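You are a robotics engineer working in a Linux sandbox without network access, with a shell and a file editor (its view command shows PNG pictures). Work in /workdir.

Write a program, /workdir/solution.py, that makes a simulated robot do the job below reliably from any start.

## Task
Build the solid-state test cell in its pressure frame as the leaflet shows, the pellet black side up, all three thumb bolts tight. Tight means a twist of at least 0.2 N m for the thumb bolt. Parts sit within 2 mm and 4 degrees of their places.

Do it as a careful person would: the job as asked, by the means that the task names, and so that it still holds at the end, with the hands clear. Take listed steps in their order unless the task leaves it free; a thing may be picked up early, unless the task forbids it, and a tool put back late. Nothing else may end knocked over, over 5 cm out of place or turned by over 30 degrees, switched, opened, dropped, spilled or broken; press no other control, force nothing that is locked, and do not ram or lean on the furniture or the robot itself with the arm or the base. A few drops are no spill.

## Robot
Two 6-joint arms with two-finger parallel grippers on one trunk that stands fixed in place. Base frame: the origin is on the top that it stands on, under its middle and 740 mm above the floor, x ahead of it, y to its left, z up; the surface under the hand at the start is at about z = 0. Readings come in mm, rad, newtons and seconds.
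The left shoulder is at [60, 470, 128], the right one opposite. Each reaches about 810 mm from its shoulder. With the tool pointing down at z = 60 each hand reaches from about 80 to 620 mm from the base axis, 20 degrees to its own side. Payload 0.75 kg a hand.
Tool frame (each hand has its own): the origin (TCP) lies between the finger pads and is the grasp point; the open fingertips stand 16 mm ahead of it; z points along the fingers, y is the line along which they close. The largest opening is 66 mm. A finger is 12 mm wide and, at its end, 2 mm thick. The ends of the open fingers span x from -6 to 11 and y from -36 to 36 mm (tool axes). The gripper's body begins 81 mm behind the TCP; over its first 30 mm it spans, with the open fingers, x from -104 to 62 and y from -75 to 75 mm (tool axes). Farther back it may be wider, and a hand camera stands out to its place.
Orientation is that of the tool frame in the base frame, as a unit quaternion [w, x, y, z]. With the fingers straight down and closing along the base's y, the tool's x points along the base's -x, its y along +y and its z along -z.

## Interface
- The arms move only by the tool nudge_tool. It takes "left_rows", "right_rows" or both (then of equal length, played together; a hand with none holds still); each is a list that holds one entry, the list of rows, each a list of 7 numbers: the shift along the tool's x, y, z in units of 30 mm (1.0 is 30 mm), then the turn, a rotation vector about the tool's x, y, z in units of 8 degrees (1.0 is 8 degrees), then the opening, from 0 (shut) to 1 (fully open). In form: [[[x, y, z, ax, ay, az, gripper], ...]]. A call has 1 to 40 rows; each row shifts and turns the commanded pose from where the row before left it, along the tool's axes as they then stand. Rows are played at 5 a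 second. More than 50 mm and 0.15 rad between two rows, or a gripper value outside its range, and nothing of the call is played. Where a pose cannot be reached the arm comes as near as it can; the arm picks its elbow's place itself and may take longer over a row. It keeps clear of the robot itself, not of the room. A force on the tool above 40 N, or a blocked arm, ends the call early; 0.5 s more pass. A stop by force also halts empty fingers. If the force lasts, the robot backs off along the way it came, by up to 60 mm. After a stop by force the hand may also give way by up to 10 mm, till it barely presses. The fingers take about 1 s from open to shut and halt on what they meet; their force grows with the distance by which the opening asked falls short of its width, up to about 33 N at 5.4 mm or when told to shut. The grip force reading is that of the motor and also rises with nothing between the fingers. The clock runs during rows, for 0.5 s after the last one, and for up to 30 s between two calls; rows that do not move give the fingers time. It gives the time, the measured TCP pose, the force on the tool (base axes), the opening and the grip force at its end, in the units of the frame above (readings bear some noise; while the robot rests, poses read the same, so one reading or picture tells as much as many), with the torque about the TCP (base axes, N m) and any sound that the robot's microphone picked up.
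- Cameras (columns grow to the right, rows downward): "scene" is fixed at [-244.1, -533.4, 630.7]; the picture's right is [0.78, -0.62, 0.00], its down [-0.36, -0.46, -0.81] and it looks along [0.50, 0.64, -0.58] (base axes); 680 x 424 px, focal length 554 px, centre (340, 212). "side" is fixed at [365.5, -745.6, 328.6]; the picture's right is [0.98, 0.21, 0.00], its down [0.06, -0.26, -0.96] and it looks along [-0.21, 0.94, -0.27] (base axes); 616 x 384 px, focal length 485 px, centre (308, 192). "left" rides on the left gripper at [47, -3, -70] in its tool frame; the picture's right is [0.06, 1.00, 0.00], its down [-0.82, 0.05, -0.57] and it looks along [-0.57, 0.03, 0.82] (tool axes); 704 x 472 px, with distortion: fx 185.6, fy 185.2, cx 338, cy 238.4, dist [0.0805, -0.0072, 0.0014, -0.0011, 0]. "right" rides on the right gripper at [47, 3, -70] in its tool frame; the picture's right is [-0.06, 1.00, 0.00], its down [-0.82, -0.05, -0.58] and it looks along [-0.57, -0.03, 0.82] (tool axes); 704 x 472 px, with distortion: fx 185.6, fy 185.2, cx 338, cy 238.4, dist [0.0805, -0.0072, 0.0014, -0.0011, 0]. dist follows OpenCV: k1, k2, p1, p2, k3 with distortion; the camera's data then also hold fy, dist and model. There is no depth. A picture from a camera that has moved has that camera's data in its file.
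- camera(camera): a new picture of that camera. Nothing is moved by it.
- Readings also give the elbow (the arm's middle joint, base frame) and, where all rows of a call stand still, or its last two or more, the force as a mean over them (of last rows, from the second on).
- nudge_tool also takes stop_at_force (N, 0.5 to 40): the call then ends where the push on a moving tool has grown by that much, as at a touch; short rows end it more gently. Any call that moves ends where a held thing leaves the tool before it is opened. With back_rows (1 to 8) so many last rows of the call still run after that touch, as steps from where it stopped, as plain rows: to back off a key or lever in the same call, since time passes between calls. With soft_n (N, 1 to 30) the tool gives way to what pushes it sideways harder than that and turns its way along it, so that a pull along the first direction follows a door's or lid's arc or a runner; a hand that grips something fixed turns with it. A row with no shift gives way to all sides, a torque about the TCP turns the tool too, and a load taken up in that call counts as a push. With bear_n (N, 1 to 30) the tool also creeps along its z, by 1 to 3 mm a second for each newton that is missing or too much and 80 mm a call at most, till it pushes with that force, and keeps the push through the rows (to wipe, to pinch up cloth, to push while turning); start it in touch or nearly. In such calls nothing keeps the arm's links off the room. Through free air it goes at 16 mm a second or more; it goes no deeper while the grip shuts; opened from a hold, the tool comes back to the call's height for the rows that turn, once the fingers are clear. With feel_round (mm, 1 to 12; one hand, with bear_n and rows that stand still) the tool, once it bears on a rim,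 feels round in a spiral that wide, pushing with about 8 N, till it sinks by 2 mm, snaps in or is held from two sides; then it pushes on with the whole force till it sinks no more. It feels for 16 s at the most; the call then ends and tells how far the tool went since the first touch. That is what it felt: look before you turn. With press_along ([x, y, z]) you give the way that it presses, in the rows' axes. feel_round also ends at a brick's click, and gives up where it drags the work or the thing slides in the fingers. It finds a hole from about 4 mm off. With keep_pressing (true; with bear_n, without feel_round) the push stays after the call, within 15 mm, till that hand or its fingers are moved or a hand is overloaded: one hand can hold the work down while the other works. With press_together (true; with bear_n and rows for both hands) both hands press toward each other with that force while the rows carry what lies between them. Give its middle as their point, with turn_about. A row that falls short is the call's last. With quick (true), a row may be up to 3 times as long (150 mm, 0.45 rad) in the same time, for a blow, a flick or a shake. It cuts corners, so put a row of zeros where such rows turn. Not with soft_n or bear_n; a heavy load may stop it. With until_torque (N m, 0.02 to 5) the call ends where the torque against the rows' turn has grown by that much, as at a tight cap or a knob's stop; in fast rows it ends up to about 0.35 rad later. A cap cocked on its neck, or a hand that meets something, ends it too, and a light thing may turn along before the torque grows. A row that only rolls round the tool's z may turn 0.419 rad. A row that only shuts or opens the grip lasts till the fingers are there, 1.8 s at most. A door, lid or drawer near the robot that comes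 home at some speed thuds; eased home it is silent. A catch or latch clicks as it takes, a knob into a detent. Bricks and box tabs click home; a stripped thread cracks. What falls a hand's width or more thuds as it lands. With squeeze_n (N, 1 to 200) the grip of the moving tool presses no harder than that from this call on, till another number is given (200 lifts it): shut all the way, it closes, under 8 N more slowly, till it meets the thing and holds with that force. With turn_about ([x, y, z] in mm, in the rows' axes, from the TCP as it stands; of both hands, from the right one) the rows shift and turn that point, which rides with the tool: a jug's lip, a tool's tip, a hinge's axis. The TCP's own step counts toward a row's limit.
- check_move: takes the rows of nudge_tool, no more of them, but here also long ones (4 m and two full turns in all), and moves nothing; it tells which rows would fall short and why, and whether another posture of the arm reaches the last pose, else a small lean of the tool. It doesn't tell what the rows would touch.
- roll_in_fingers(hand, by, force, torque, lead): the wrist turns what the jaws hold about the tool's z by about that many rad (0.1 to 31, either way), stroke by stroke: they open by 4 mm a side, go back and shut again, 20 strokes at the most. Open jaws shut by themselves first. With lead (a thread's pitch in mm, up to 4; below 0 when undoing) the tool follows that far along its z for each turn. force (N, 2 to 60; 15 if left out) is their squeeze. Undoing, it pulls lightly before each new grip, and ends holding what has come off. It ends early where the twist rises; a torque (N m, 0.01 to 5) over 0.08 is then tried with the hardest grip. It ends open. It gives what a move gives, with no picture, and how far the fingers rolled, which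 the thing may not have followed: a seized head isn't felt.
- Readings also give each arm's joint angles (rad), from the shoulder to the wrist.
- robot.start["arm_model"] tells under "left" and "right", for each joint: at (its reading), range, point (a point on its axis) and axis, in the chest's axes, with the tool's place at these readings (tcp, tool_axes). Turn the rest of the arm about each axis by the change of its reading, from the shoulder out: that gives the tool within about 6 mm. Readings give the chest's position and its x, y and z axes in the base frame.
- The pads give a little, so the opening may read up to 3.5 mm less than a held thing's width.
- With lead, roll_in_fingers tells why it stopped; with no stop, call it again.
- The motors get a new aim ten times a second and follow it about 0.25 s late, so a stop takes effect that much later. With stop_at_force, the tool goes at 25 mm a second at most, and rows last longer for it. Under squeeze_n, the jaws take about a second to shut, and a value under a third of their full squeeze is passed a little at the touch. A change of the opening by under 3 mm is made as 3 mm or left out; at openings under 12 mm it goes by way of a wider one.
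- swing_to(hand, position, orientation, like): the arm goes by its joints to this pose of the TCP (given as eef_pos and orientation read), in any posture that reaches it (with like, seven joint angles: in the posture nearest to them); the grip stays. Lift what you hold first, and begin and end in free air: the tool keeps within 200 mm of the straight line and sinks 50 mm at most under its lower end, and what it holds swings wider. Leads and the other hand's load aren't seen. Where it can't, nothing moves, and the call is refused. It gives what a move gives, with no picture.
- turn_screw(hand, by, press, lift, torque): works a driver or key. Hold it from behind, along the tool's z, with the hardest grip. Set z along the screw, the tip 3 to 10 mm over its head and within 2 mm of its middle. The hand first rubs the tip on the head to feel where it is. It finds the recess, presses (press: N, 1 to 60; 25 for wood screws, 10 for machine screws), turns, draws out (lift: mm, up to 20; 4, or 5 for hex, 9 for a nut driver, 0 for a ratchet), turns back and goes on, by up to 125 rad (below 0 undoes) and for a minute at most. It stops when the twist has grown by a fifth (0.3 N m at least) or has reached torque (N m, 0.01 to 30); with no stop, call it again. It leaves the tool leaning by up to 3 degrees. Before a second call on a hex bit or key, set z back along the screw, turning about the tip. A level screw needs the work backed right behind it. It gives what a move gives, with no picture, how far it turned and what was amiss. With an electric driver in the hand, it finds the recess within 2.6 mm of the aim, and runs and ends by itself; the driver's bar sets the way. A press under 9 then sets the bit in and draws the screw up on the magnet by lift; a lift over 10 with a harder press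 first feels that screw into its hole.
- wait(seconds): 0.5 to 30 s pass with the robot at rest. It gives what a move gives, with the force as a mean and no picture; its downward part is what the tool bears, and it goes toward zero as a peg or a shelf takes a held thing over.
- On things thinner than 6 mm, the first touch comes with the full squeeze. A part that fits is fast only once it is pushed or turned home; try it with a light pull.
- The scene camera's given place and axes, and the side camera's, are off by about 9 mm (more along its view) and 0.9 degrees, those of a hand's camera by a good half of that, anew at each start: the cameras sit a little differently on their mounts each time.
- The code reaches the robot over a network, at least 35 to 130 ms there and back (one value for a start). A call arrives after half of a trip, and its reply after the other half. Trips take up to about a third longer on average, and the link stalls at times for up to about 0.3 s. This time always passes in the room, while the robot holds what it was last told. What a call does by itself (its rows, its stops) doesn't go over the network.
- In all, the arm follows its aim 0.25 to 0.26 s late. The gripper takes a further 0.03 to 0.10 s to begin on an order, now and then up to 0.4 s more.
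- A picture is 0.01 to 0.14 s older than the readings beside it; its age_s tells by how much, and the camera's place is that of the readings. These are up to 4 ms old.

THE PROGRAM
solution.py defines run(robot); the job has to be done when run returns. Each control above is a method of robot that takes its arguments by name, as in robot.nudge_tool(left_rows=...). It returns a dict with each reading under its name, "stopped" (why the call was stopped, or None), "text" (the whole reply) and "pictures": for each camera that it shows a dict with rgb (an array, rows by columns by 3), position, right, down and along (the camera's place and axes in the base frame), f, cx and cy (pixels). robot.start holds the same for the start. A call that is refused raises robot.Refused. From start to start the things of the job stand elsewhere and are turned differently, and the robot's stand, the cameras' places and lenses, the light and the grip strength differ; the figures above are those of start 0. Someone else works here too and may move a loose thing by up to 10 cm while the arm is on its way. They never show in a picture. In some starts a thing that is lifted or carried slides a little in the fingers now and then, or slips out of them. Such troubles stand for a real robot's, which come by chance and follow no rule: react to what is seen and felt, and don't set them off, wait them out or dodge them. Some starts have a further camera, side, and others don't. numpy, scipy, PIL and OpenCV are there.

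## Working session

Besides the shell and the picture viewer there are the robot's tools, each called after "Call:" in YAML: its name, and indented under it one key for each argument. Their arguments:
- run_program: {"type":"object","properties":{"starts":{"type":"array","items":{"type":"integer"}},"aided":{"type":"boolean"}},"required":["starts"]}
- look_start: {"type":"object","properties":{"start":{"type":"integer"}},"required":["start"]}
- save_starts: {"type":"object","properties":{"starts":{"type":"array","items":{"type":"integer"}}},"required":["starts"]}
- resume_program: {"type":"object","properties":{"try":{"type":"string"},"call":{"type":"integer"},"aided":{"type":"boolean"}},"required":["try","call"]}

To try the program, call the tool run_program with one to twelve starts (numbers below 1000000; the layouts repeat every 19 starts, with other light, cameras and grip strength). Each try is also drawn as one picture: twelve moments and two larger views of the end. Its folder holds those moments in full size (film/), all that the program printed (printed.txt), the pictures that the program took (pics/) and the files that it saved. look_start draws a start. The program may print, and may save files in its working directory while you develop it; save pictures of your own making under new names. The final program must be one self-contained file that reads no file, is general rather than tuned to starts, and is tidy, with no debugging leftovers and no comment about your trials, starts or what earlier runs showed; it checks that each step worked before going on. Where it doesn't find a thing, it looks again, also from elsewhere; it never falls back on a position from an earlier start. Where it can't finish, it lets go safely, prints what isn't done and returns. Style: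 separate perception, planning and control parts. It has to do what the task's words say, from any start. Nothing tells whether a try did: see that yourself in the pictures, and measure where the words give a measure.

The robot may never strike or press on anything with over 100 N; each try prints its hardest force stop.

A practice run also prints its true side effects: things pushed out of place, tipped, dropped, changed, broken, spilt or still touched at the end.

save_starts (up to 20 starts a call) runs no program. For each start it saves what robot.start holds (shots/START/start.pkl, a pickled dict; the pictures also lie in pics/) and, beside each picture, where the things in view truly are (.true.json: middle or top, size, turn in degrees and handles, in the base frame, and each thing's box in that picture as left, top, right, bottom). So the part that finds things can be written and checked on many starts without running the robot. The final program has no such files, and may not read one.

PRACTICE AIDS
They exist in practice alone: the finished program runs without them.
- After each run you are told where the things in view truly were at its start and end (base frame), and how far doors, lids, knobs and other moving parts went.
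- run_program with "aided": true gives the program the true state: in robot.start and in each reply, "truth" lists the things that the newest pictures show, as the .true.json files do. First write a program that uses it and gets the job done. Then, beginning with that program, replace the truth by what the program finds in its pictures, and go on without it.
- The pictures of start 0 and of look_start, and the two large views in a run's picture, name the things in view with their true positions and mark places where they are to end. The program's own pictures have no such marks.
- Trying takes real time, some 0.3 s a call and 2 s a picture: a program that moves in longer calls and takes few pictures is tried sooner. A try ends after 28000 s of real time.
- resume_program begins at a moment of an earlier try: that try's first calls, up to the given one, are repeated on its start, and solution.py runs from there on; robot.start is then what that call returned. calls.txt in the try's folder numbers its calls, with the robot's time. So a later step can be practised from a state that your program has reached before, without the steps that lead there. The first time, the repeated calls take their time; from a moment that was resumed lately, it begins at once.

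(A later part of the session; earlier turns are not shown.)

```bash
cd /workdir; cat src/40_shapes.py src/45_parts.py
```

```text
# =====================================================================
# Perception: shapes of the parts (mm; each stands on its origin)
# =====================================================================

def circle(radius, z, centre=(0.0, 0.0), spacing=2.0):
    count = max(16, int(2 * np.pi * radius / spacing))
    angles = np.arange(count) * 2 * np.pi / count
    out = np.c_[np.cos(angles), np.sin(angles), np.zeros(count)]
    return at_height(centre, z) + radius * out, np.cross(UP, out)


def segment(a, b, spacing=2.0):
    a, b = np.array(a, float), np.array(b, float)
    count = max(1, int(np.linalg.norm(b - a) / spacing))
    return a + (b - a) * ((np.arange(count) + 0.5) / count)[:, None], np.tile(unit(b - a), (count, 1))


def joined(curves):
    return np.vstack([c[0] for c in curves]), np.vstack([c[1] for c in curves])


def sight_lines(points, eye, low, high):
    """Ends of the stretch of each line of sight that runs between two heights, and whether there is one."""
    rise = eye[2] - points[:, 2]
    rise = np.where(np.abs(rise) < 1e-6, 1e-6, rise)
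    shares = np.sort(np.clip((np.array([[low], [high]]) - points[:, 2]) / rise, 0, 1), axis=0)
    first, last = (points[:, :2] + (eye - points)[:, :2] * share[:, None] for share in shares)
    return first, last, shares[1] > shares[0] + 1e-9


class Turned:
    """A round part made of tubes (inner radius, outer radius, bottom, top), with rims (radius, z) that show."""

    def __init__(self, tubes, rims, flanks=()):
        self.tubes, self.rims, self.flanks = tubes, rims, list(flanks)
        self.radius = max(tube[1] for tube in tubes)
        self.height = max(tube[3] for tube in tubes)
        self.edges = joined([circle(radius, z, spacing=min(2.0, radius / 5)) for radius, z in rims])

    def under(self, other, z):
        """This part together with another one on the same axis, whose underside is z higher."""
        return Turned(self.tubes + [(inner, outer, low + z, high + z) for inner, outer, low, high in other.tubes],
                      self.rims + [(radius, level + z) for radius, level in other.rims],
                      self.flanks + [(radius, low + z, high + z) for radius, low, high in other.flanks])

    def outline(self, eye):
        curves = [self.edges]
        for radius, low, high in self.flanks:
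            if np.hypot(eye[0], eye[1]) > radius + 3:
                half = np.arccos(radius / np.hypot(eye[0], eye[1]))
                for side in (half, -half):
                    foot = radius * heading(np.arctan2(eye[1], eye[0]) + side)
                    curves.append(segment(at_height(foot, low), at_height(foot, high), 2.5))
        points, tangents = joined(curves)
        seen = ~self.hides(points, eye, 0.7)
        return points[seen], tangents[seen]

    def distance(self, flat):
        return np.linalg.norm(flat, axis=1) - self.radius

    def hides(self, points, eye, slack):
        hidden = np.zeros(len(points), bool)
        for inner, outer, low, high in self.tubes:
            first, last, passes = sight_lines(points, eye, low + 0.1 * slack, high - 0.1 * slack)
            way = last - first
            share = np.clip(-(first * way).sum(axis=1) / ((way * way).sum(axis=1) + 1e-9), 0, 1)
            nearest = np.linalg.norm(first + way * share[:, None], axis=1)
            farthest = np.maximum(np.linalg.norm(first, axis=1), np.linalg.norm(last, axis=1))
            hidden |= passes & (nearest < outer - slack) & ((farthest > inner + slack) | (inner == 0))
        return hidden

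    @cached_property
    def surface(self):
        return np.vstack([circle(outer, z, spacing=5.0)[0] for _, outer, low, high in self.tubes
                          for z in np.linspace(low, high, int((high - low) / 8) + 2)])


class Slab:
    """A convex plate with rounded corners, known by the outline of its top and by marks on it."""

    def __init__(self, corners, rounding, height, marks=(), knob=None):
        self.corners, self.rounding, self.height, self.knob = np.array(corners, float), rounding, height, knob
        self.radius = np.linalg.norm(self.corners, axis=1).max() + rounding
        ways = unit(np.roll(self.corners, -1, axis=0) - self.corners)
        self.outward = ways[:, ::-1] * [1, -1]
        curves = list(marks)
        for i, corner in enumerate(self.corners):
            out, before = self.outward[i], self.outward[i - 1]
            following = self.corners[(i + 1) % len(ways)]
            curves.append(segment(at_height(corner + rounding * out, height),
                                  at_height(following + rounding * out, height), 3.0))
            points, tangents = circle(rounding, height, corner, 3.0)
            arc = unit(points[:, :2] - corner) @ unit(out + before) > out @ unit(out + before)
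            curves.append((points[arc], tangents[arc]))
        self.edges = joined(curves)

    def outline(self, eye):
        if self.knob is None:
            return self.edges
        points, tangents = joined([self.edges, self.knob.outline(eye)])
        seen = ~self.knob.hides(points, eye, 0.7)
        return points[seen], tangents[seen]

    def distance(self, flat):
        """Plan-view distance of points from the plate's edge; negative inside."""
        from_corners = flat[:, None] - self.corners
        inside = (from_corners * self.outward).sum(axis=2).max(axis=1)
        ways = np.roll(self.corners, -1, axis=0) - self.corners
        share = np.clip((from_corners * ways).sum(axis=2) / (ways * ways).sum(axis=1), 0, 1)
        outside = np.linalg.norm(from_corners - share[:, :, None] * ways, axis=2).min(axis=1)
        return np.where(inside < 0, inside, outside) - self.rounding

    def hides(self, points, eye, slack):
        first, last, passes = sight_lines(points, eye, 0.0, self.height)
        hidden = passes & (np.minimum(self.distance(first), self.distance(last)) < -slack)
        return hidden if self.knob is None else hidden | self.knob.hides(points, eye, slack)

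    @cached_property
    def surface(self):
        steps = np.arange(-self.radius, self.radius, 9.0)
        grid = np.stack(np.meshgrid(steps, steps, [self.height]), axis=-1).reshape(-1, 3)
        parts = [self.edges[0][::2], self.edges[0][::2] * [1, 1, 0], grid[self.distance(grid[:, :2]) < 0]]
        return np.vstack(parts + ([] if self.knob is None else [self.knob.surface]))


class Easel:
    """A panel that leans back, toward +x, from a foot that runs along y, with a prop behind it."""

    def __init__(self, width, length, lean):
        self.half, self.foot = np.array([0.0, width / 2, 0.0]), np.array([0.0, 0.0, 4.0])
        self.slope, self.radius = length * np.array([np.sin(lean), 0.0, np.cos(lean)]), np.hypot(width / 2, length / 2)
        self.height = self.slope[2]
        corners = self.foot + np.array([-self.half, self.half, self.slope + self.half, self.slope - self.half])
        self.edges = joined([segment(a, b, 5.0) for a, b in zip(corners, np.roll(corners, -1, axis=0))])

    def outline(self, eye):
        return self.edges

    def distance(self, flat):
        return np.max([-flat[:, 0], flat[:, 0] - self.slope[0], np.abs(flat[:, 1]) - self.half[1]], axis=0)

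    def hides(self, points, eye, slack):
        normal = np.cross(self.half, self.slope)
        share = ((self.foot - points) @ normal) / ((eye - points) @ normal + 1e-9)
        crossing = points + (eye - points) * share[:, None]
        return (share > 0.02) & (share < 1) & (self.distance(crossing) < 0)

    @cached_property
    def surface(self):
        ups = [self.foot + share * self.slope for share in np.linspace(0, 1, 24)]
        rows = [segment(up - 1.04 * self.half, up + 1.04 * self.half, 12.0)[0] for up in ups]
        props = [segment(up + side * self.half, at_height(up + side * self.half, 0.0), 15.0)[0]
                 for up in ups[1::2] for side in (0.9, -0.9)]
        return np.vstack(rows + props)


def rectangle(length, width, rounding):
    x, y = length / 2 - rounding, width / 2 - rounding
    return [(x, -y), (x, y), (-x, y), (-x, -y)]


BOLT_PLACES = [45.0 * heading(angle * DEG) for angle in (90, 210, 330)]
BASE_TOP = 21.0
PLATE_TOP = 13.6

BASE = Slab(rectangle(124.0, 124.0, 8.0), 8.0, BASE_TOP)
RECESS = Turned([(0, 20.6, 0, BASE_TOP)], [(20.6, BASE_TOP)])
SOCKET = Turned([(0, 7.8, 0, BASE_TOP)], [(7.8, BASE_TOP)])
RACK = Slab(rectangle(152.0, 80.0, 3.0), 3.0, 27.0)
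TRAY = Slab(rectangle(190.0, 50.0, 3.0), 3.0, 12.0)
LEAFLET = Easel(420.0, 300.0, 30.0 * DEG)
ARM_FOOT = Turned([(0, 105, 0, 12), (0, 70, 12, 120)], [(105, 12)])
MAST_FOOT = Turned([(0, 46, 0, 45)], [(46, 30)])
PLATE = Slab([place[:2] for place in BOLT_PLACES], 14.0, PLATE_TOP, [circle(5.2, PLATE_TOP, place) for place in BOLT_PLACES],
             Turned([(0, 9, PLATE_TOP, 28)], [(9, 28)], [(9, PLATE_TOP, 28)]))
CUP = Turned([(0, 20, 0, 10), (16.5, 20, 10, 14)], [(20, 14), (16.5, 13.4), (20, 1)], [(20, 1, 14)])
STEEL_PISTON = Turned([(0, 16, 0, 12), (0, 6.45, 12, 38)], [(15.9, 12), (6.45, 38), (15.9, 0.7)], [(6.45, 14, 38)])
RING = Turned([(6.8, 11, 0, 4)], [(11.1, 3.2), (6.76, 3.3)])
BODY = Turned([(6.7, 20, 0, 6), (6.7, 15, 6, 35.5), (11.76, 15, 35.5, 38)],
              [(15.05, 37.8), (11.76, 37.9), (6.64, 35.5), (20.15, 5.7), (20.1, 0.7)], [(15, 6, 38)])
JACKET = Turned([(15.5, 20, 0, 24)], [(19.9, 23.8), (16, 24), (19.9, 0.5)], [(20, 0, 24)])
PELLET = Turned([(0, 6.5, 0, 6)], [(6.53, 6.2), (6.58, 2.3)])
BRASS_PISTON = Turned([(0, 6.5, 0, 12), (0, 16, 12, 24)], [(16.15, 23.3), (16.1, 12.1)], [(16.1, 12, 23)])
CAP = Turned([(0, 20, 0, 14)], [(20.1, 13.7), (20, 0.7)], [(20, 1, 14)])
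SLEEVE = Turned([(3.3, 7, 0, 91)], [(7, 91), (3.3, 91), (7, 0.5)], [(7, 1, 91)])
BOLT = Turned([(0, 3, 0, 109), (0, 13, 109, 119)], [(13, 119), (13, 109)], [(2.9, 8, 100)])


class Fingertips:
    """The edges of both fingertips that the hand's own camera sees, in tool axes."""

    radius = 60.0
    EDGES = np.array([[[15.5, 18.16, -22.0], [7.97, 1.32, 16.05]],
                      [[7.22, 0.19, 15.76], [-1.81, 0.07, 15.57]],
                      [[-1.74, 0.02, 15.98], [-15.53, 3.83, -22.0]]])

    def __init__(self, opening):
        self.opening = opening

    def outline(self, eye):
        curves = [segment(*((edge + [0, self.opening / 2, 0]) * [1, side, 1]), 1.0)
                  for edge in self.EDGES for side in (1, -1)]
        return joined([(points[1:-1], tangents[1:-1]) for points, tangents in curves])


# =====================================================================
# The parts and what is known about them
# =====================================================================

@dataclass(frozen=True)
class Kind:
    """What is known of a part beforehand. Heights are those of its underside, in mm."""

    name: str
    shape: object
    entry: float        # where it first meets the cell
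    release: float      # as deep as the fingers can take it
    seat: float         # where it ends
    tips: float         # the fingertips hold it this far above its underside
    width: float        # and it is this wide there
    squeeze: float      # N
    mates: tuple = ()   # the shapes of the parts that centre it, if that is not the base
    play: float = 0.8   # it still finds its way in from this far off
    shut: float = 0.0   # the fingers close no farther on it

    @property
    def thin(self):
        return self.shape.height < 10.0


class Kinds:
    cup = Kind("white cup", CUP, 21.0, 17.0, 17.0, 6.0, 40.0, 15.0)
    steel_piston = Kind("steel piston", STEEL_PISTON, 31.0, 27.0, 27.0, 20.0, 13.0, 20.0, (CUP,))
    lower_ring = Kind("lower seal ring", RING, 65.0, 39.0, 39.0, 0.3, 22.0, 3.0, (STEEL_PISTON,), shut=20.6)
    body = Kind("cell body", BODY, 65.0, 43.0, 43.0, 18.0, 30.0, 15.0, (STEEL_PISTON,))
    jacket = Kind("steel jacket", JACKET, 81.0, 49.0, 49.0, 8.0, 40.0, 20.0, (BODY,))
    pellet = Kind("pellet", PELLET, 78.6, 76.2, 65.0, 2.4, 13.0, 6.0, (BODY, JACKET))
    upper_ring = Kind("upper seal ring", RING, 81.0, 79.6, 78.2, 1.4, 22.0, 3.0, (BODY, JACKET), shut=20.6)
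    brass_piston = Kind("brass piston", BRASS_PISTON, 82.5, 71.0, 71.0, 14.0, 32.0, 20.0, (BODY, JACKET))
    cap = Kind("black cap", CAP, 95.0, 91.0, 91.0, 4.0, 40.0, 15.0, (BRASS_PISTON,))
    sleeve = Kind("spacer sleeve", SLEEVE, 21.0, 15.5, 15.5, 72.0, 14.0, 20.0)
    plate = Kind("pressure plate", PLATE, 106.5, 101.0, 101.0, 17.0, 18.0, 30.0)
    bolt = Kind("thumb bolt", BOLT, 115.0, 14.3, 14.3, 110.5, 26.0, 20.0, (PLATE,), 2.5)


CENTRE = np.zeros(3)
LOOSE = [Kinds.plate, Kinds.cup, Kinds.cap, Kinds.body, Kinds.brass_piston, Kinds.jacket, Kinds.steel_piston]
CONTENTS = {RACK: [(Kinds.sleeve, (x, -25.0, 8.0)) for x in (-52.0, 0.0, 52.0)]
                  + [(Kinds.bolt, (x, 23.0, 3.5)) for x in (-52.0, 0.0, 52.0)],
            TRAY: [(Kinds.pellet, (-21.5, 0.0, 22.0)), (Kinds.upper_ring, (22.5, 0.0, 22.0)),
                   (Kinds.lower_ring, (68.5, 0.0, 22.0))]}
LEAFLET_STEPS = ([(kind, CENTRE) for kind in (Kinds.cup, Kinds.steel_piston, Kinds.lower_ring, Kinds.body, Kinds.jacket,
                                              Kinds.pellet, Kinds.upper_ring, Kinds.brass_piston, Kinds.cap)]
                 + [(Kinds.sleeve, place) for place in BOLT_PLACES] + [(Kinds.plate, CENTRE)]
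                 + [(Kinds.bolt, place) for place in BOLT_PLACES])


class Trouble(Exception):
    """A step went wrong."""


class Missing(Trouble):
    """A part, or the base, is not where it was expected."""

    def __init__(self, what):
        super().__init__("the %s is not where it was" % ("base" if what is BASE else what.kind.name))
        self.what = what


class Thing:
    """One part, where it was last seen. Once it is fitted, its pose is kept relative to the base."""

    def __init__(self, kind, pose, holder=None):
        self.kind, self.pose, self.holder = kind, pose, holder
        self.bound_for, self.fitted = None, None
        self.grips_tried = []

    def distrust(self, arm, yaw, lean):
        """Grows with each grip like this one that has not brought the part away."""
        return 0.25 * sum(other is arm and abs(wrap(yaw - its_yaw)) < 0.4 and abs(lean - its_lean) < 0.1
                          for other, its_yaw, its_lean in self.grips_tried)


class World:
    """All that is known to stand on the table."""

    def __init__(self):
        self.base, self.things, self.fixtures = None, [], {}
        self.robot = [(MAST_FOOT, Pose(CENTRE))]
        self.keep_out = [circle(38.0, z, (-0.25 * z, 0.0), 10.0)[0] for z in range(55, 500, 15)] + [circle(51.0, 40.0)[0]]

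    def add_arm(self, shoulder):
        self.robot.append((ARM_FOOT, Pose(at_height(shoulder, 0.0))))
        self.keep_out += [circle(98.0, z, shoulder, 10.0)[0] for z in range(40, 121, 16)]

    def move_base(self, pose):
        self.base = settled(pose, 0.0)
        for thing in self.things:
            if thing.fitted is not None:
                thing.pose = self.base @ thing.fitted

    def move_holder(self, shape, pose):
        for thing in self.things:
            if thing.holder is shape:
                thing.pose = pose @ self.fixtures[shape].inverse() @ thing.pose
        self.fixtures[shape] = pose

    def fitted(self, *shapes):
        return [thing for shape in shapes for thing in self.things if thing.fitted is not None and thing.kind.shape is shape]

    def solids(self, without=()):
        """Shape and pose of everything."""
        known = list(self.fixtures.items()) + ([] if self.base is None else [(BASE, self.base)])
        return (self.robot + [(shape, pose) for shape, pose in known if shape not in without]
                + [(thing.kind.shape, thing.pose) for thing in self.things if thing not in without])

    def blockers(self, point, without=()):
        return [(shape, pose) for shape, pose in self.solids(without) if apart(pose.p, point) < shape.radius + 130]

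    def cloud(self, without=()):
        return np.vstack(self.keep_out + [pose.apply(shape.surface) for shape, pose in self.solids(without)])
```

```bash
cd /workdir; cat src/50_calibration.py src/60_search.py
```

```text
# =====================================================================
# Perception: where the tool and its camera truly are
# =====================================================================

class Calibration:
    """One arm's hidden errors: joint offsets, bending under weight, and the camera's seat on the hand."""

    DOUBT = np.r_[np.full(6, 0.03), 0.002, 0.002, 0.02, 0.02, np.full(3, 5.0), np.full(3, 0.01)]
    USUAL_TORQUE = np.array([0.0, 6.0, 3.4, 0.0, 0.0, 0.0])

    def __init__(self, kinematics, nominal_mount):
        self.kinematics, self.nominal_mount = kinematics, nominal_mount
        self.values = np.zeros(len(self.DOUBT))
        self.finger_sightings, self.base_sightings = [], []

    def deflection(self, a):
        load = self.kinematics.weight_torque(a) - self.USUAL_TORQUE
        return self.values[:6] + np.r_[0.0, self.values[6:10], 0.0] * load

    def tool(self, a):
        return self.kinematics.forward(a + self.deflection(a))

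    def angles_for(self, pose):
        """The joint readings at which the tool truly has this pose, or None."""
        a = self.kinematics.inverse(pose)
        return None if a is None else a - self.deflection(a - self.values[:6])

    @property
    def mount(self):
        return self.nominal_mount.varied(self.values[10:])

    def note_fingers(self, picture, fit):
        turn = np.kron(np.eye(2), picture.tool.R)
        doubt = np.linalg.inv(turn.T @ fit.information @ turn) * 4 + np.diag(np.square([0.15] * 3 + [0.002] * 3))
        self.finger_sightings.append((picture.camera.inverse() @ fit.pose, np.linalg.cholesky(np.linalg.inv(doubt)).T))

    def note_base(self, picture, fit):
        doubt = np.linalg.inv(fit.information + 1e-6 * np.eye(6)) + reading_doubt(picture, fit.pose.p)
        self.base_sightings.append((picture.angles, picture.camera.inverse() @ fit.pose,
                                    np.linalg.cholesky(np.linalg.inv(doubt)).T))

    def misfits(self, base):
        mount = self.mount
        parts = [weight @ Pose(np.zeros(3)).change_to(mount @ seen) for seen, weight in self.finger_sightings]
        parts += [weight @ base.change_to(self.tool(a) @ mount @ seen) for a, seen, weight in self.base_sightings]
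        return [part / (1 + part @ part / 30) ** 0.25 for part in parts] + [self.values / self.DOUBT]


def reading_doubt(picture, point, shift=0.35, turn=0.002):
    """Covariance of a thing's pose that comes from the unknown rest of the camera's own pose."""
    carry = np.eye(6)
    carry[:3, 3:] = np.cross(np.eye(3), point - picture.camera.p).T
    return carry @ np.diag(np.square([shift] * 3 + [turn] * 3)) @ carry.T


def calibrate(calibrations, base):
    """Fits both arms' errors and the base's place on the table to all sightings; returns that place."""
    count = len(Calibration.DOUBT)

    def misfits(x):
        moved = base.varied(np.array([x[0], x[1], 0, 0, 0, x[2]]))
        parts = [x[:3] / [50.0, 50.0, 1.0]]
        for i, calibration in enumerate(calibrations):
            calibration.values = x[3 + i * count:3 + (i + 1) * count]
            parts += calibration.misfits(moved)
        return np.concatenate(parts)

    x = np.concatenate([np.zeros(3)] + [c.values for c in calibrations])
    scale = np.concatenate([[5.0, 5.0, 0.02]] + [c.DOUBT for c in calibrations])
    x = least_squares(misfits, x, x_scale=scale, max_nfev=8).x
    misfits(x)
    return base.varied(np.array([x[0], x[1], 0, 0, 0, x[2]]))


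def find_fingertips(picture):
    shape, doubt = Fingertips(picture.opening), [6.0] * 3 + [0.012] * 3
    picture.masked[:] = 0
    fits = [fit_pose(picture, shape, picture.tool.shifted(depth * picture.camera.R[:, 2]), doubt, 16.0, tries=2)
            for depth in (-12, -6, 0, 6, 12)]
    picture.mask_fingers()
    return max(fits, key=lambda fit: fit.support)


# =====================================================================
# Perception: searching the table
# =====================================================================

TABLE = (np.array([-170.0, -640.0]), np.array([640.0, 640.0]))


def around(point, reach):
    return point[:2] - reach, point[:2] + reach


class Chart:
    """The edges that pictures show at one height, merged into a plan view, as vectors of twice their angle."""

    CELL = 2.0

    def __init__(self, pictures, height, region):
        self.corner = region[0]
        xs, ys = (np.arange(low, high, self.CELL) for low, high in zip(*region))
        grid = np.stack(np.meshgrid(xs, ys, [height], indexing="ij"), axis=-1)[:, :, 0]
        edges, weights = np.zeros(grid.shape[:2] + (2,), np.float32), np.zeros(grid.shape[:2], np.float32)
        for picture in pictures:
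            pixels, sight = picture.project(grid), picture.camera.p - grid
            steepness = sight[..., 2] / np.linalg.norm(sight, axis=-1)
            weight = (picture.shows(pixels) * (steepness > 0.45) * steepness ** 3).astype(np.float32)
            weight = cv2.erode(weight, np.ones((3, 3), np.uint8))
            plan = cv2.remap(cv2.GaussianBlur(picture.colours, (0, 0), 0.7), pixels.astype(np.float32), None, cv2.INTER_LINEAR)
            gx, gy = (cv2.Sobel(plan, -1, *order) / (4 * plan[:, :, :1] + 320) for order in ((0, 1), (1, 0)))
            double = np.dstack([(gx * gx - gy * gy).sum(axis=2), 2 * (gx * gy).sum(axis=2)])
            strength = np.sqrt(np.linalg.norm(double, axis=2))
            edges += unit(double) * (np.minimum(strength / 0.12, 1.0) * weight)[..., None]
            weights += weight
        self.edges = edges / np.maximum(weights, 0.15)[..., None]

    def places(self, curves, period):
        """The poses at which a flat outline, which repeats with this turn, lies best on the edges."""
        points, tangents = curves
        half = int(np.linalg.norm(points[:, :2], axis=1).max() / self.CELL) + 2
        padded = np.pad(self.edges, ((half, half), (half, half), (0, 0)))
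        yaws = np.arange(0.0, period, 1.5 / half) if period else np.zeros(1)
        best, best_yaw = np.full(self.edges.shape[:2], -1.0), np.zeros(self.edges.shape[:2])
        for yaw in yaws:
            cells = np.round((points @ rot_z(yaw).T)[:, :2] / self.CELL).astype(int) + half
            double = 2 * (np.arctan2(tangents[:, 1], tangents[:, 0]) + yaw) + np.pi
            stamp = np.zeros((2 * half + 1, 2 * half + 1, 2), np.float32)
            np.add.at(stamp, tuple(cells.T), np.c_[np.cos(double), np.sin(double)] / len(points))
            score = cv2.matchTemplate(padded, stamp, cv2.TM_CCORR)
            best_yaw[score > best], best = yaw, np.maximum(best, score)
        peaks = np.argwhere((best == cv2.dilate(best, np.ones((9, 9), np.uint8))) & (best > 0.12))
        kept = []
        for cell in sorted(map(tuple, peaks), key=lambda cell: -best[cell])[:600]:
            if len(kept) < 50 and all(apart(cell, other) > 0.4 * half for other in kept):
                kept.append(cell)
        return [Pose(at_height(self.corner + self.CELL * np.array(cell), 0.0), rot_z(best_yaw[cell])) for cell in kept]


def best_views(pictures, shape, pose, count, blockers=()):
    """The pictures that show most of a shape, largest."""
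    def worth(picture):
        points, _ = visible_outline(picture, shape, pose, blockers)
        share = len(points) / len(shape.outline(pose.local(picture.camera.p))[0])
        sight = picture.camera.p - pose.p
        return (share > 0.4) * share ** 2 * sight[2] / (sight @ sight)

    rated = sorted(((worth(picture), i) for i, picture in enumerate(pictures)), reverse=True)
    return [pictures[i] for value, i in rated[:count] if value > 0]


def examine(pictures, shape, pose, turn=0.001, slack=4.0, blockers=()):
    """Fits an upright shape near a pose in several pictures at once."""
    fits = [fit_pose(picture, shape, pose, [slack, slack, 1.0, 0.003, 0.003, turn], slack, blockers, tries=1)
            for picture in pictures]
    if not fits:
        return Fit(pose)
    changes, supports = np.array([pose.change_to(fit.pose) for fit in fits]), np.array([fit.support for fit in fits])
    change = np.average(changes, axis=0, weights=supports ** 3 + 1e-6) * [1, 1, 0, 0, 0, 1]
    agreed = supports * np.exp(-(np.linalg.norm(changes[:, :2] - change[:2], axis=1) / 6.0) ** 2)
    return Fit(pose.varied(change), float(np.sort(agreed)[-2:].mean()), max(fit.points for fit in fits))


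def table_colour(picture):
    grid = np.stack(np.meshgrid(np.arange(-60.0, 420, 12), np.arange(-400.0, 400, 12), [0.0]), axis=-1).reshape(-1, 3)
    pixels = picture.project(grid)
    colours = picture.rgb[tuple(pixels[picture.shows(pixels)][:, ::-1].round().astype(int).T)] + 1.0
    if len(colours) < 20:
        return np.array([115.0, 130.0, 105.0])
    greenness = colours[:, 1] / colours[:, [0, 2]].max(axis=1) * (colours[:, 1] > 45)
    return np.median(colours[greenness >= np.median(greenness)], axis=0)


def tint(pictures, points):
    """Lightness, redness and yellowness at some points, beside those of the table."""
    found = []
    for picture in pictures:
        pixels = picture.project(points)
        pixels = pixels[picture.shows(pixels)].round().astype(int)
        if len(pixels):
            r, g, b = np.log((picture.rgb[pixels[:, 1], pixels[:, 0]] + 8.0) / (table_colour(picture) + 8.0)).T
            found.append(np.median([(r + g + b) / 3, r - g, (r + g) / 2 - b], axis=1))
    return np.median(found, axis=0) if found else np.full(3, 9.0)


class Look:
    """How a shape shows from above: its edge at one height, and the tint, with its spread, at some points."""

    def __init__(self, shape, level, period, probe, usual, spread):
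        self.shape, self.level, self.period = shape, level, period
        self.probe, self.usual, self.spread = probe[0], np.array(usual), np.array(spread)
        self.edge = tuple(part[np.abs(shape.edges[0][:, 2] - level) < 1.0] for part in shape.edges)

    def likeness(self, pictures, pose):
        excess = np.abs(tint(pictures, pose.apply(self.probe)) - self.usual) / self.spread - 0.6
        return float(np.exp(-np.square(np.maximum(excess, 0.0)).sum()))


LOOKS = {look.shape: look for look in (
    Look(BASE, BASE_TOP, 90 * DEG, circle(30, BASE_TOP), (0.0, 0.1, -0.1), (3.0, 0.15, 0.25)),
    Look(LEAFLET, 4.0, 180 * DEG, segment((30, -190, 56), (30, 190, 56)), (0.3, 0.12, -0.04), (0.6, 0.1, 0.15)),
    Look(RACK, 27.0, 180 * DEG, segment((-70, 0, 27), (70, 0, 27)), (-0.08, -0.02, -0.29), (0.4, 0.1, 0.15)),
    Look(TRAY, 12.0, 180 * DEG, segment((-85, 19, 12), (85, 19, 12)), (-0.03, -0.02, -0.29), (0.4, 0.1, 0.15)),
    Look(PLATE, PLATE_TOP, 120 * DEG, circle(24, PLATE_TOP), (-0.05, -0.14, -0.58), (0.5, 0.2, 0.3)),
    Look(CUP, 14.0, 0.0, circle(10, 11), (0.55, 0.1, -0.08), (0.4, 0.1, 0.15)),
    Look(CAP, 14.0, 0.0, circle(12, 14), (-0.55, 0.11, -0.11), (0.6, 0.1, 0.15)),
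    Look(BODY, 38.0, 0.0, circle(13.4, 38), (0.17, 0.21, 0.22), (0.4, 0.1, 0.2)),
    Look(BRASS_PISTON, 23.5, 0.0, circle(9, 24), (-0.2, 0.3, 1.0), (1.0, 0.25, 0.6)),
    Look(JACKET, 24.0, 0.0, circle(8, 22), (-0.7, 0.02, -0.02), (0.8, 0.12, 0.18)),
    Look(STEEL_PISTON, 12.0, 0.0, circle(12, 12), (0.0, 0.09, -0.1), (1.0, 0.1, 0.16)),
    Look(RING, 3.2, 0.0, circle(9, 4), (0.0, 0.8, 0.5), (0.7, 0.5, 0.5)),
    Look(PELLET, 6.2, 0.0, circle(3, 6), (-0.65, 0.13, -0.08), (0.6, 0.15, 0.2)),
    Look(SLEEVE, 91.0, 0.0, circle(5.2, 91), (0.5, 0.12, -0.05), (0.5, 0.12, 0.18)),
    Look(BOLT, 119.0, 0.0, circle(8, 119), (0.0, 0.09, -0.1), (1.2, 0.12, 0.2)))}


def recognise(pictures, shape, pose, solids, slack=4.0):
    """Examines a shape near a pose, by its outline and its colour."""
    look = LOOKS[shape]
    blockers = [(other, place) for other, place in solids if apart(place.p, pose.p) < other.radius + 100]
    views = best_views(pictures, shape, pose, 3, blockers)
    fit = examine(views, shape, pose, 0.05 if look.period else 0.001, slack, blockers)
    fit.support *= look.likeness(views, fit.pose)
    return fit


def floor_under(point, solids):
    return max([place.p[2] + shape.height for shape, place in solids
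                if shape.distance(place.local(point)[None, :2])[0] < 4.0], default=0.0)


def search(pictures, shape, region, solids, floor=0.0):
    """The best sighting of a shape that stands upright on the table, or on a known solid of this height."""
    look = LOOKS[shape]
    free = [pose.shifted(UP * floor) for pose in Chart(pictures, floor + look.level, region).places(look.edge, look.period)
            if abs(floor_under(pose.p, solids) - floor) < 2.0]
    return best_of(recognise(pictures, shape, pose, solids) for pose in free[:6])


def best_of(fits):
    return max(fits, key=lambda fit: fit.support, default=Fit(None))


def orient(pictures, pose, period, marks):
    """Of the turns that leave an outline the same, the one at which its marks (shape, place on it) show."""
    def worth(turned):
        places = [(shape, turned @ Pose(place)) for shape, place in marks]
        return sum(examine(best_views(pictures, *mark, 3), *mark, slack=2.5).support for mark in places)

    return max((Pose(pose.p, pose.R @ rot_z(turn)) for turn in np.arange(0.0, 2 * np.pi - 0.01, period)), key=worth)


def search_leaflet(pictures, solids):
    """The foot of the leaflet is a long bright edge; its sides tell where along that line it stands."""
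    look, fits = LOOKS[LEAFLET], []
    for foot in Chart(pictures, look.level, TABLE).places(look.edge, look.period)[:20]:
        foot = Pose(foot.p, foot.R @ rot_z(np.pi if foot.R[:, 0] @ foot.p < 0 else 0.0))
        if len(fits) < 9 and look.likeness(best_views(pictures, LEAFLET, foot, 3), foot) > 0.5:
            fits += [recognise(pictures, LEAFLET, foot @ Pose([0, along, 0]), solids, 25.0) for along in (0, -45, 45)]
    return best_of(fits)


def spot_base(pictures):
    """Sightings (picture, fit) of the base that agree, in pictures whose poses may be some degrees off."""
    found = []
    for picture in pictures:
        chart = Chart([picture], BASE_TOP, around(picture.camera.p, 280.0))
        for pose in chart.places(joined([BASE.edges, RECESS.edges]), 90 * DEG)[:2]:
            fit = fit_pose(picture, BASE, pose, [15.0] * 3 + [0.06] * 3, 8.0, tries=2)
            recess = fit_pose(picture, RECESS, fit.pose, [0.8] * 3 + [0.001] * 3)
            if fit.support > 0.75 and fit.points > 90 and recess.support > 0.6 and fit.pose.tilt < 12 * DEG:
                found.append((picture, fit))
    groups = [[(picture, fit) for picture, fit in found if apart(fit.pose.p, other.pose.p) < 70] for _, other in found]
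    group = max(groups, key=lambda group: sum(fit.support ** 4 * fit.points for _, fit in group), default=[])
    for _, fit in group:
        turn = fit.pose.yaw - group[0][1].pose.yaw
        fit.pose = Pose(fit.pose.p, fit.pose.R @ rot_z(wrap(turn, 90 * DEG) - turn))
    return group


def tool_doubt(tool, spreads):
    """Covariance of a pose, from spreads along and about the axes of a tool."""
    turn = np.kron(np.eye(2), tool.R)
    return turn @ np.diag(np.square(spreads)) @ turn.T


def see_loose(picture, thing, place, world, search, height_doubt):
    """Fits a part that rests near a place."""
    shape, slack = thing.kind.shape, max(3.0, 0.7 * search)
    doubt = [slack, slack, height_doubt, 0.001, 0.001, 0.08 if shape is PLATE else 0.001]
    return fit_pose(picture, shape, place, doubt, search, world.blockers(place.p, [thing]))


def pivoted(tool, pose, angle):
    """A held part's pose after it has swung between the pads."""
    pivot, turn = tool.apply(PINCH), rotation(tool.R[:, 1] * angle)
    return Pose(pivot + turn @ (pose.p - pivot), turn @ pose.R)


def see_held(picture, hold, world):
    """Fits the part in the fingers, which may have slid or pivoted between the pads."""
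    shape, expected = hold.kind.shape, picture.tool @ hold.pose
    blockers, spin = world.blockers(expected.p, [hold.thing]), 0.02 if shape is PLATE else 0.012
    fit = fit_pose(picture, shape, expected, tool_doubt(picture.tool, [1.0, 0.8, 0.7, 0.012, 0.012, spin]), 3.0, blockers)
    if fit.support < hold.support - 0.12:
        slide = 0.4 if hold.kind.thin else 3.0
        doubt = tool_doubt(picture.tool, [slide, 1.0, slide, 0.02, 0.08, spin])
        slid = best_of(fit_pose(picture, shape, pivoted(picture.tool, expected, angle), doubt, 2.7 * slide, blockers)
                       for angle in (0.0, -0.1, 0.1))
        fit = slid if slid.support > fit.support + 0.1 else fit
    return fit


def shank_contrast(picture, bolt, angles):
    """How much a held bolt's shank stands out from what lies beside it, where its end would be at these swings."""
    poses = [pivoted(picture.tool, picture.tool @ bolt, angle) for angle in angles]
    ends = picture.project(np.array([pose.apply(2.7 * unit(pose.local(picture.camera.p) * [1, 1, 0])) for pose in poses]))
    pose = picture.tool @ bolt
    tip, further, beside = picture.project(np.array([pose.p, pose.apply(15.0 * UP), pose.p + 3.0 * picture.tool.R[:, 1]]))
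    along, half = unit(tip - further), np.linalg.norm(beside - tip)
    sides = np.r_[-half - 3, -half - 2, np.linspace(-0.7, 0.7, 7) * half, half + 2, half + 3]
    grid = tip + ((ends - tip) @ along)[:, None, None] * along + sides[:, None] * along[::-1] * [1, -1]
    strip = cv2.remap(picture.colours, grid.astype(np.float32), None, cv2.INTER_LINEAR)
    left = strip[:, :2].mean(axis=1, keepdims=True)
    inside, across = strip[:, 2:-2] - left, strip[:, -2:].mean(axis=1, keepdims=True) - left
    share = np.clip((inside * across).sum(axis=2, keepdims=True) / (np.square(across).sum(axis=2, keepdims=True) + 1e-6), 0, 1)
    contrast = np.sqrt(np.square(inside - share * across).sum(axis=2).mean(axis=1))
    return np.minimum(contrast / (0.5 * strip[:, :, 0].mean(axis=1) + 40), 0.25)


def see_bolt_tip(pictures, bolt):
    """A held bolt's pose in the tool's frame, swung so that it ends where the pictures show its tip."""
    angles, ramp = np.arange(-11.0, 11.1, 0.25) * DEG, np.linspace(0.3, 1.0, 12)
    contrast = np.mean([shank_contrast(picture, bolt, angles) for picture in pictures], axis=0)
    drop = np.correlate(contrast, np.r_[ramp, 0.0, -ramp[::-1]], "valid") / ramp.sum()
    angles = angles[len(ramp):-len(ramp)]
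    best = np.argmax(drop * np.exp(-(angles / (10 * DEG)) ** 2))
    return pivoted(Pose(CENTRE), bolt, angles[best]) if drop[best] > 0.06 else bolt


def in_front(picture, world, point, hold, without):
    """What may hide things near a point, the held part included."""
    if hold is None:
        return world.blockers(point, without)
    return world.blockers(point, without + [hold.thing]) + [(hold.kind.shape, picture.tool @ hold.pose)]


def see_base(picture, world, hold=None):
    """The base as it lies in this picture, or None where it is hidden. Raises Missing where it has gone."""
    blockers = in_front(picture, world, world.base.p, hold, [BASE])
    doubt = reading_doubt(picture, world.base.p, 1.5, 0.003) + np.diag(np.square([0, 0, 0, 0, 0, 0.01]))
    fit = fit_pose(picture, BASE, world.base, doubt, 4.0, blockers)
    if fit.points > 30 and fit.support < 0.6:
        fit = fit_pose(picture, BASE, world.base, doubt + np.diag(np.square([8, 8, 0, 0, 0, 0.08])), 15.0, blockers)
    if fit.points > 60 and fit.support < 0.4:
        raise Missing(BASE)
    return fit.pose if fit.points > 30 and fit.support > 0.6 else None


@lru_cache
def joint_shape(first, second=None):
    return first.shape if second is None else first.shape.under(second.shape, second.seat - first.seat)


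def see_fitted(picture, things, expected, world, hold, slack):
    """Fits a part that sits in the frame, or two that sit in one another."""
    shape = joint_shape(*(thing.kind for thing in things))
    doubt = [slack, slack, 0.3 * slack, 0.003 * slack, 0.003 * slack, 0.015 if shape is PLATE else 0.001]
    return fit_pose(picture, shape, expected, doubt, 1.0 + slack, in_front(picture, world, expected.p, hold, things))
```

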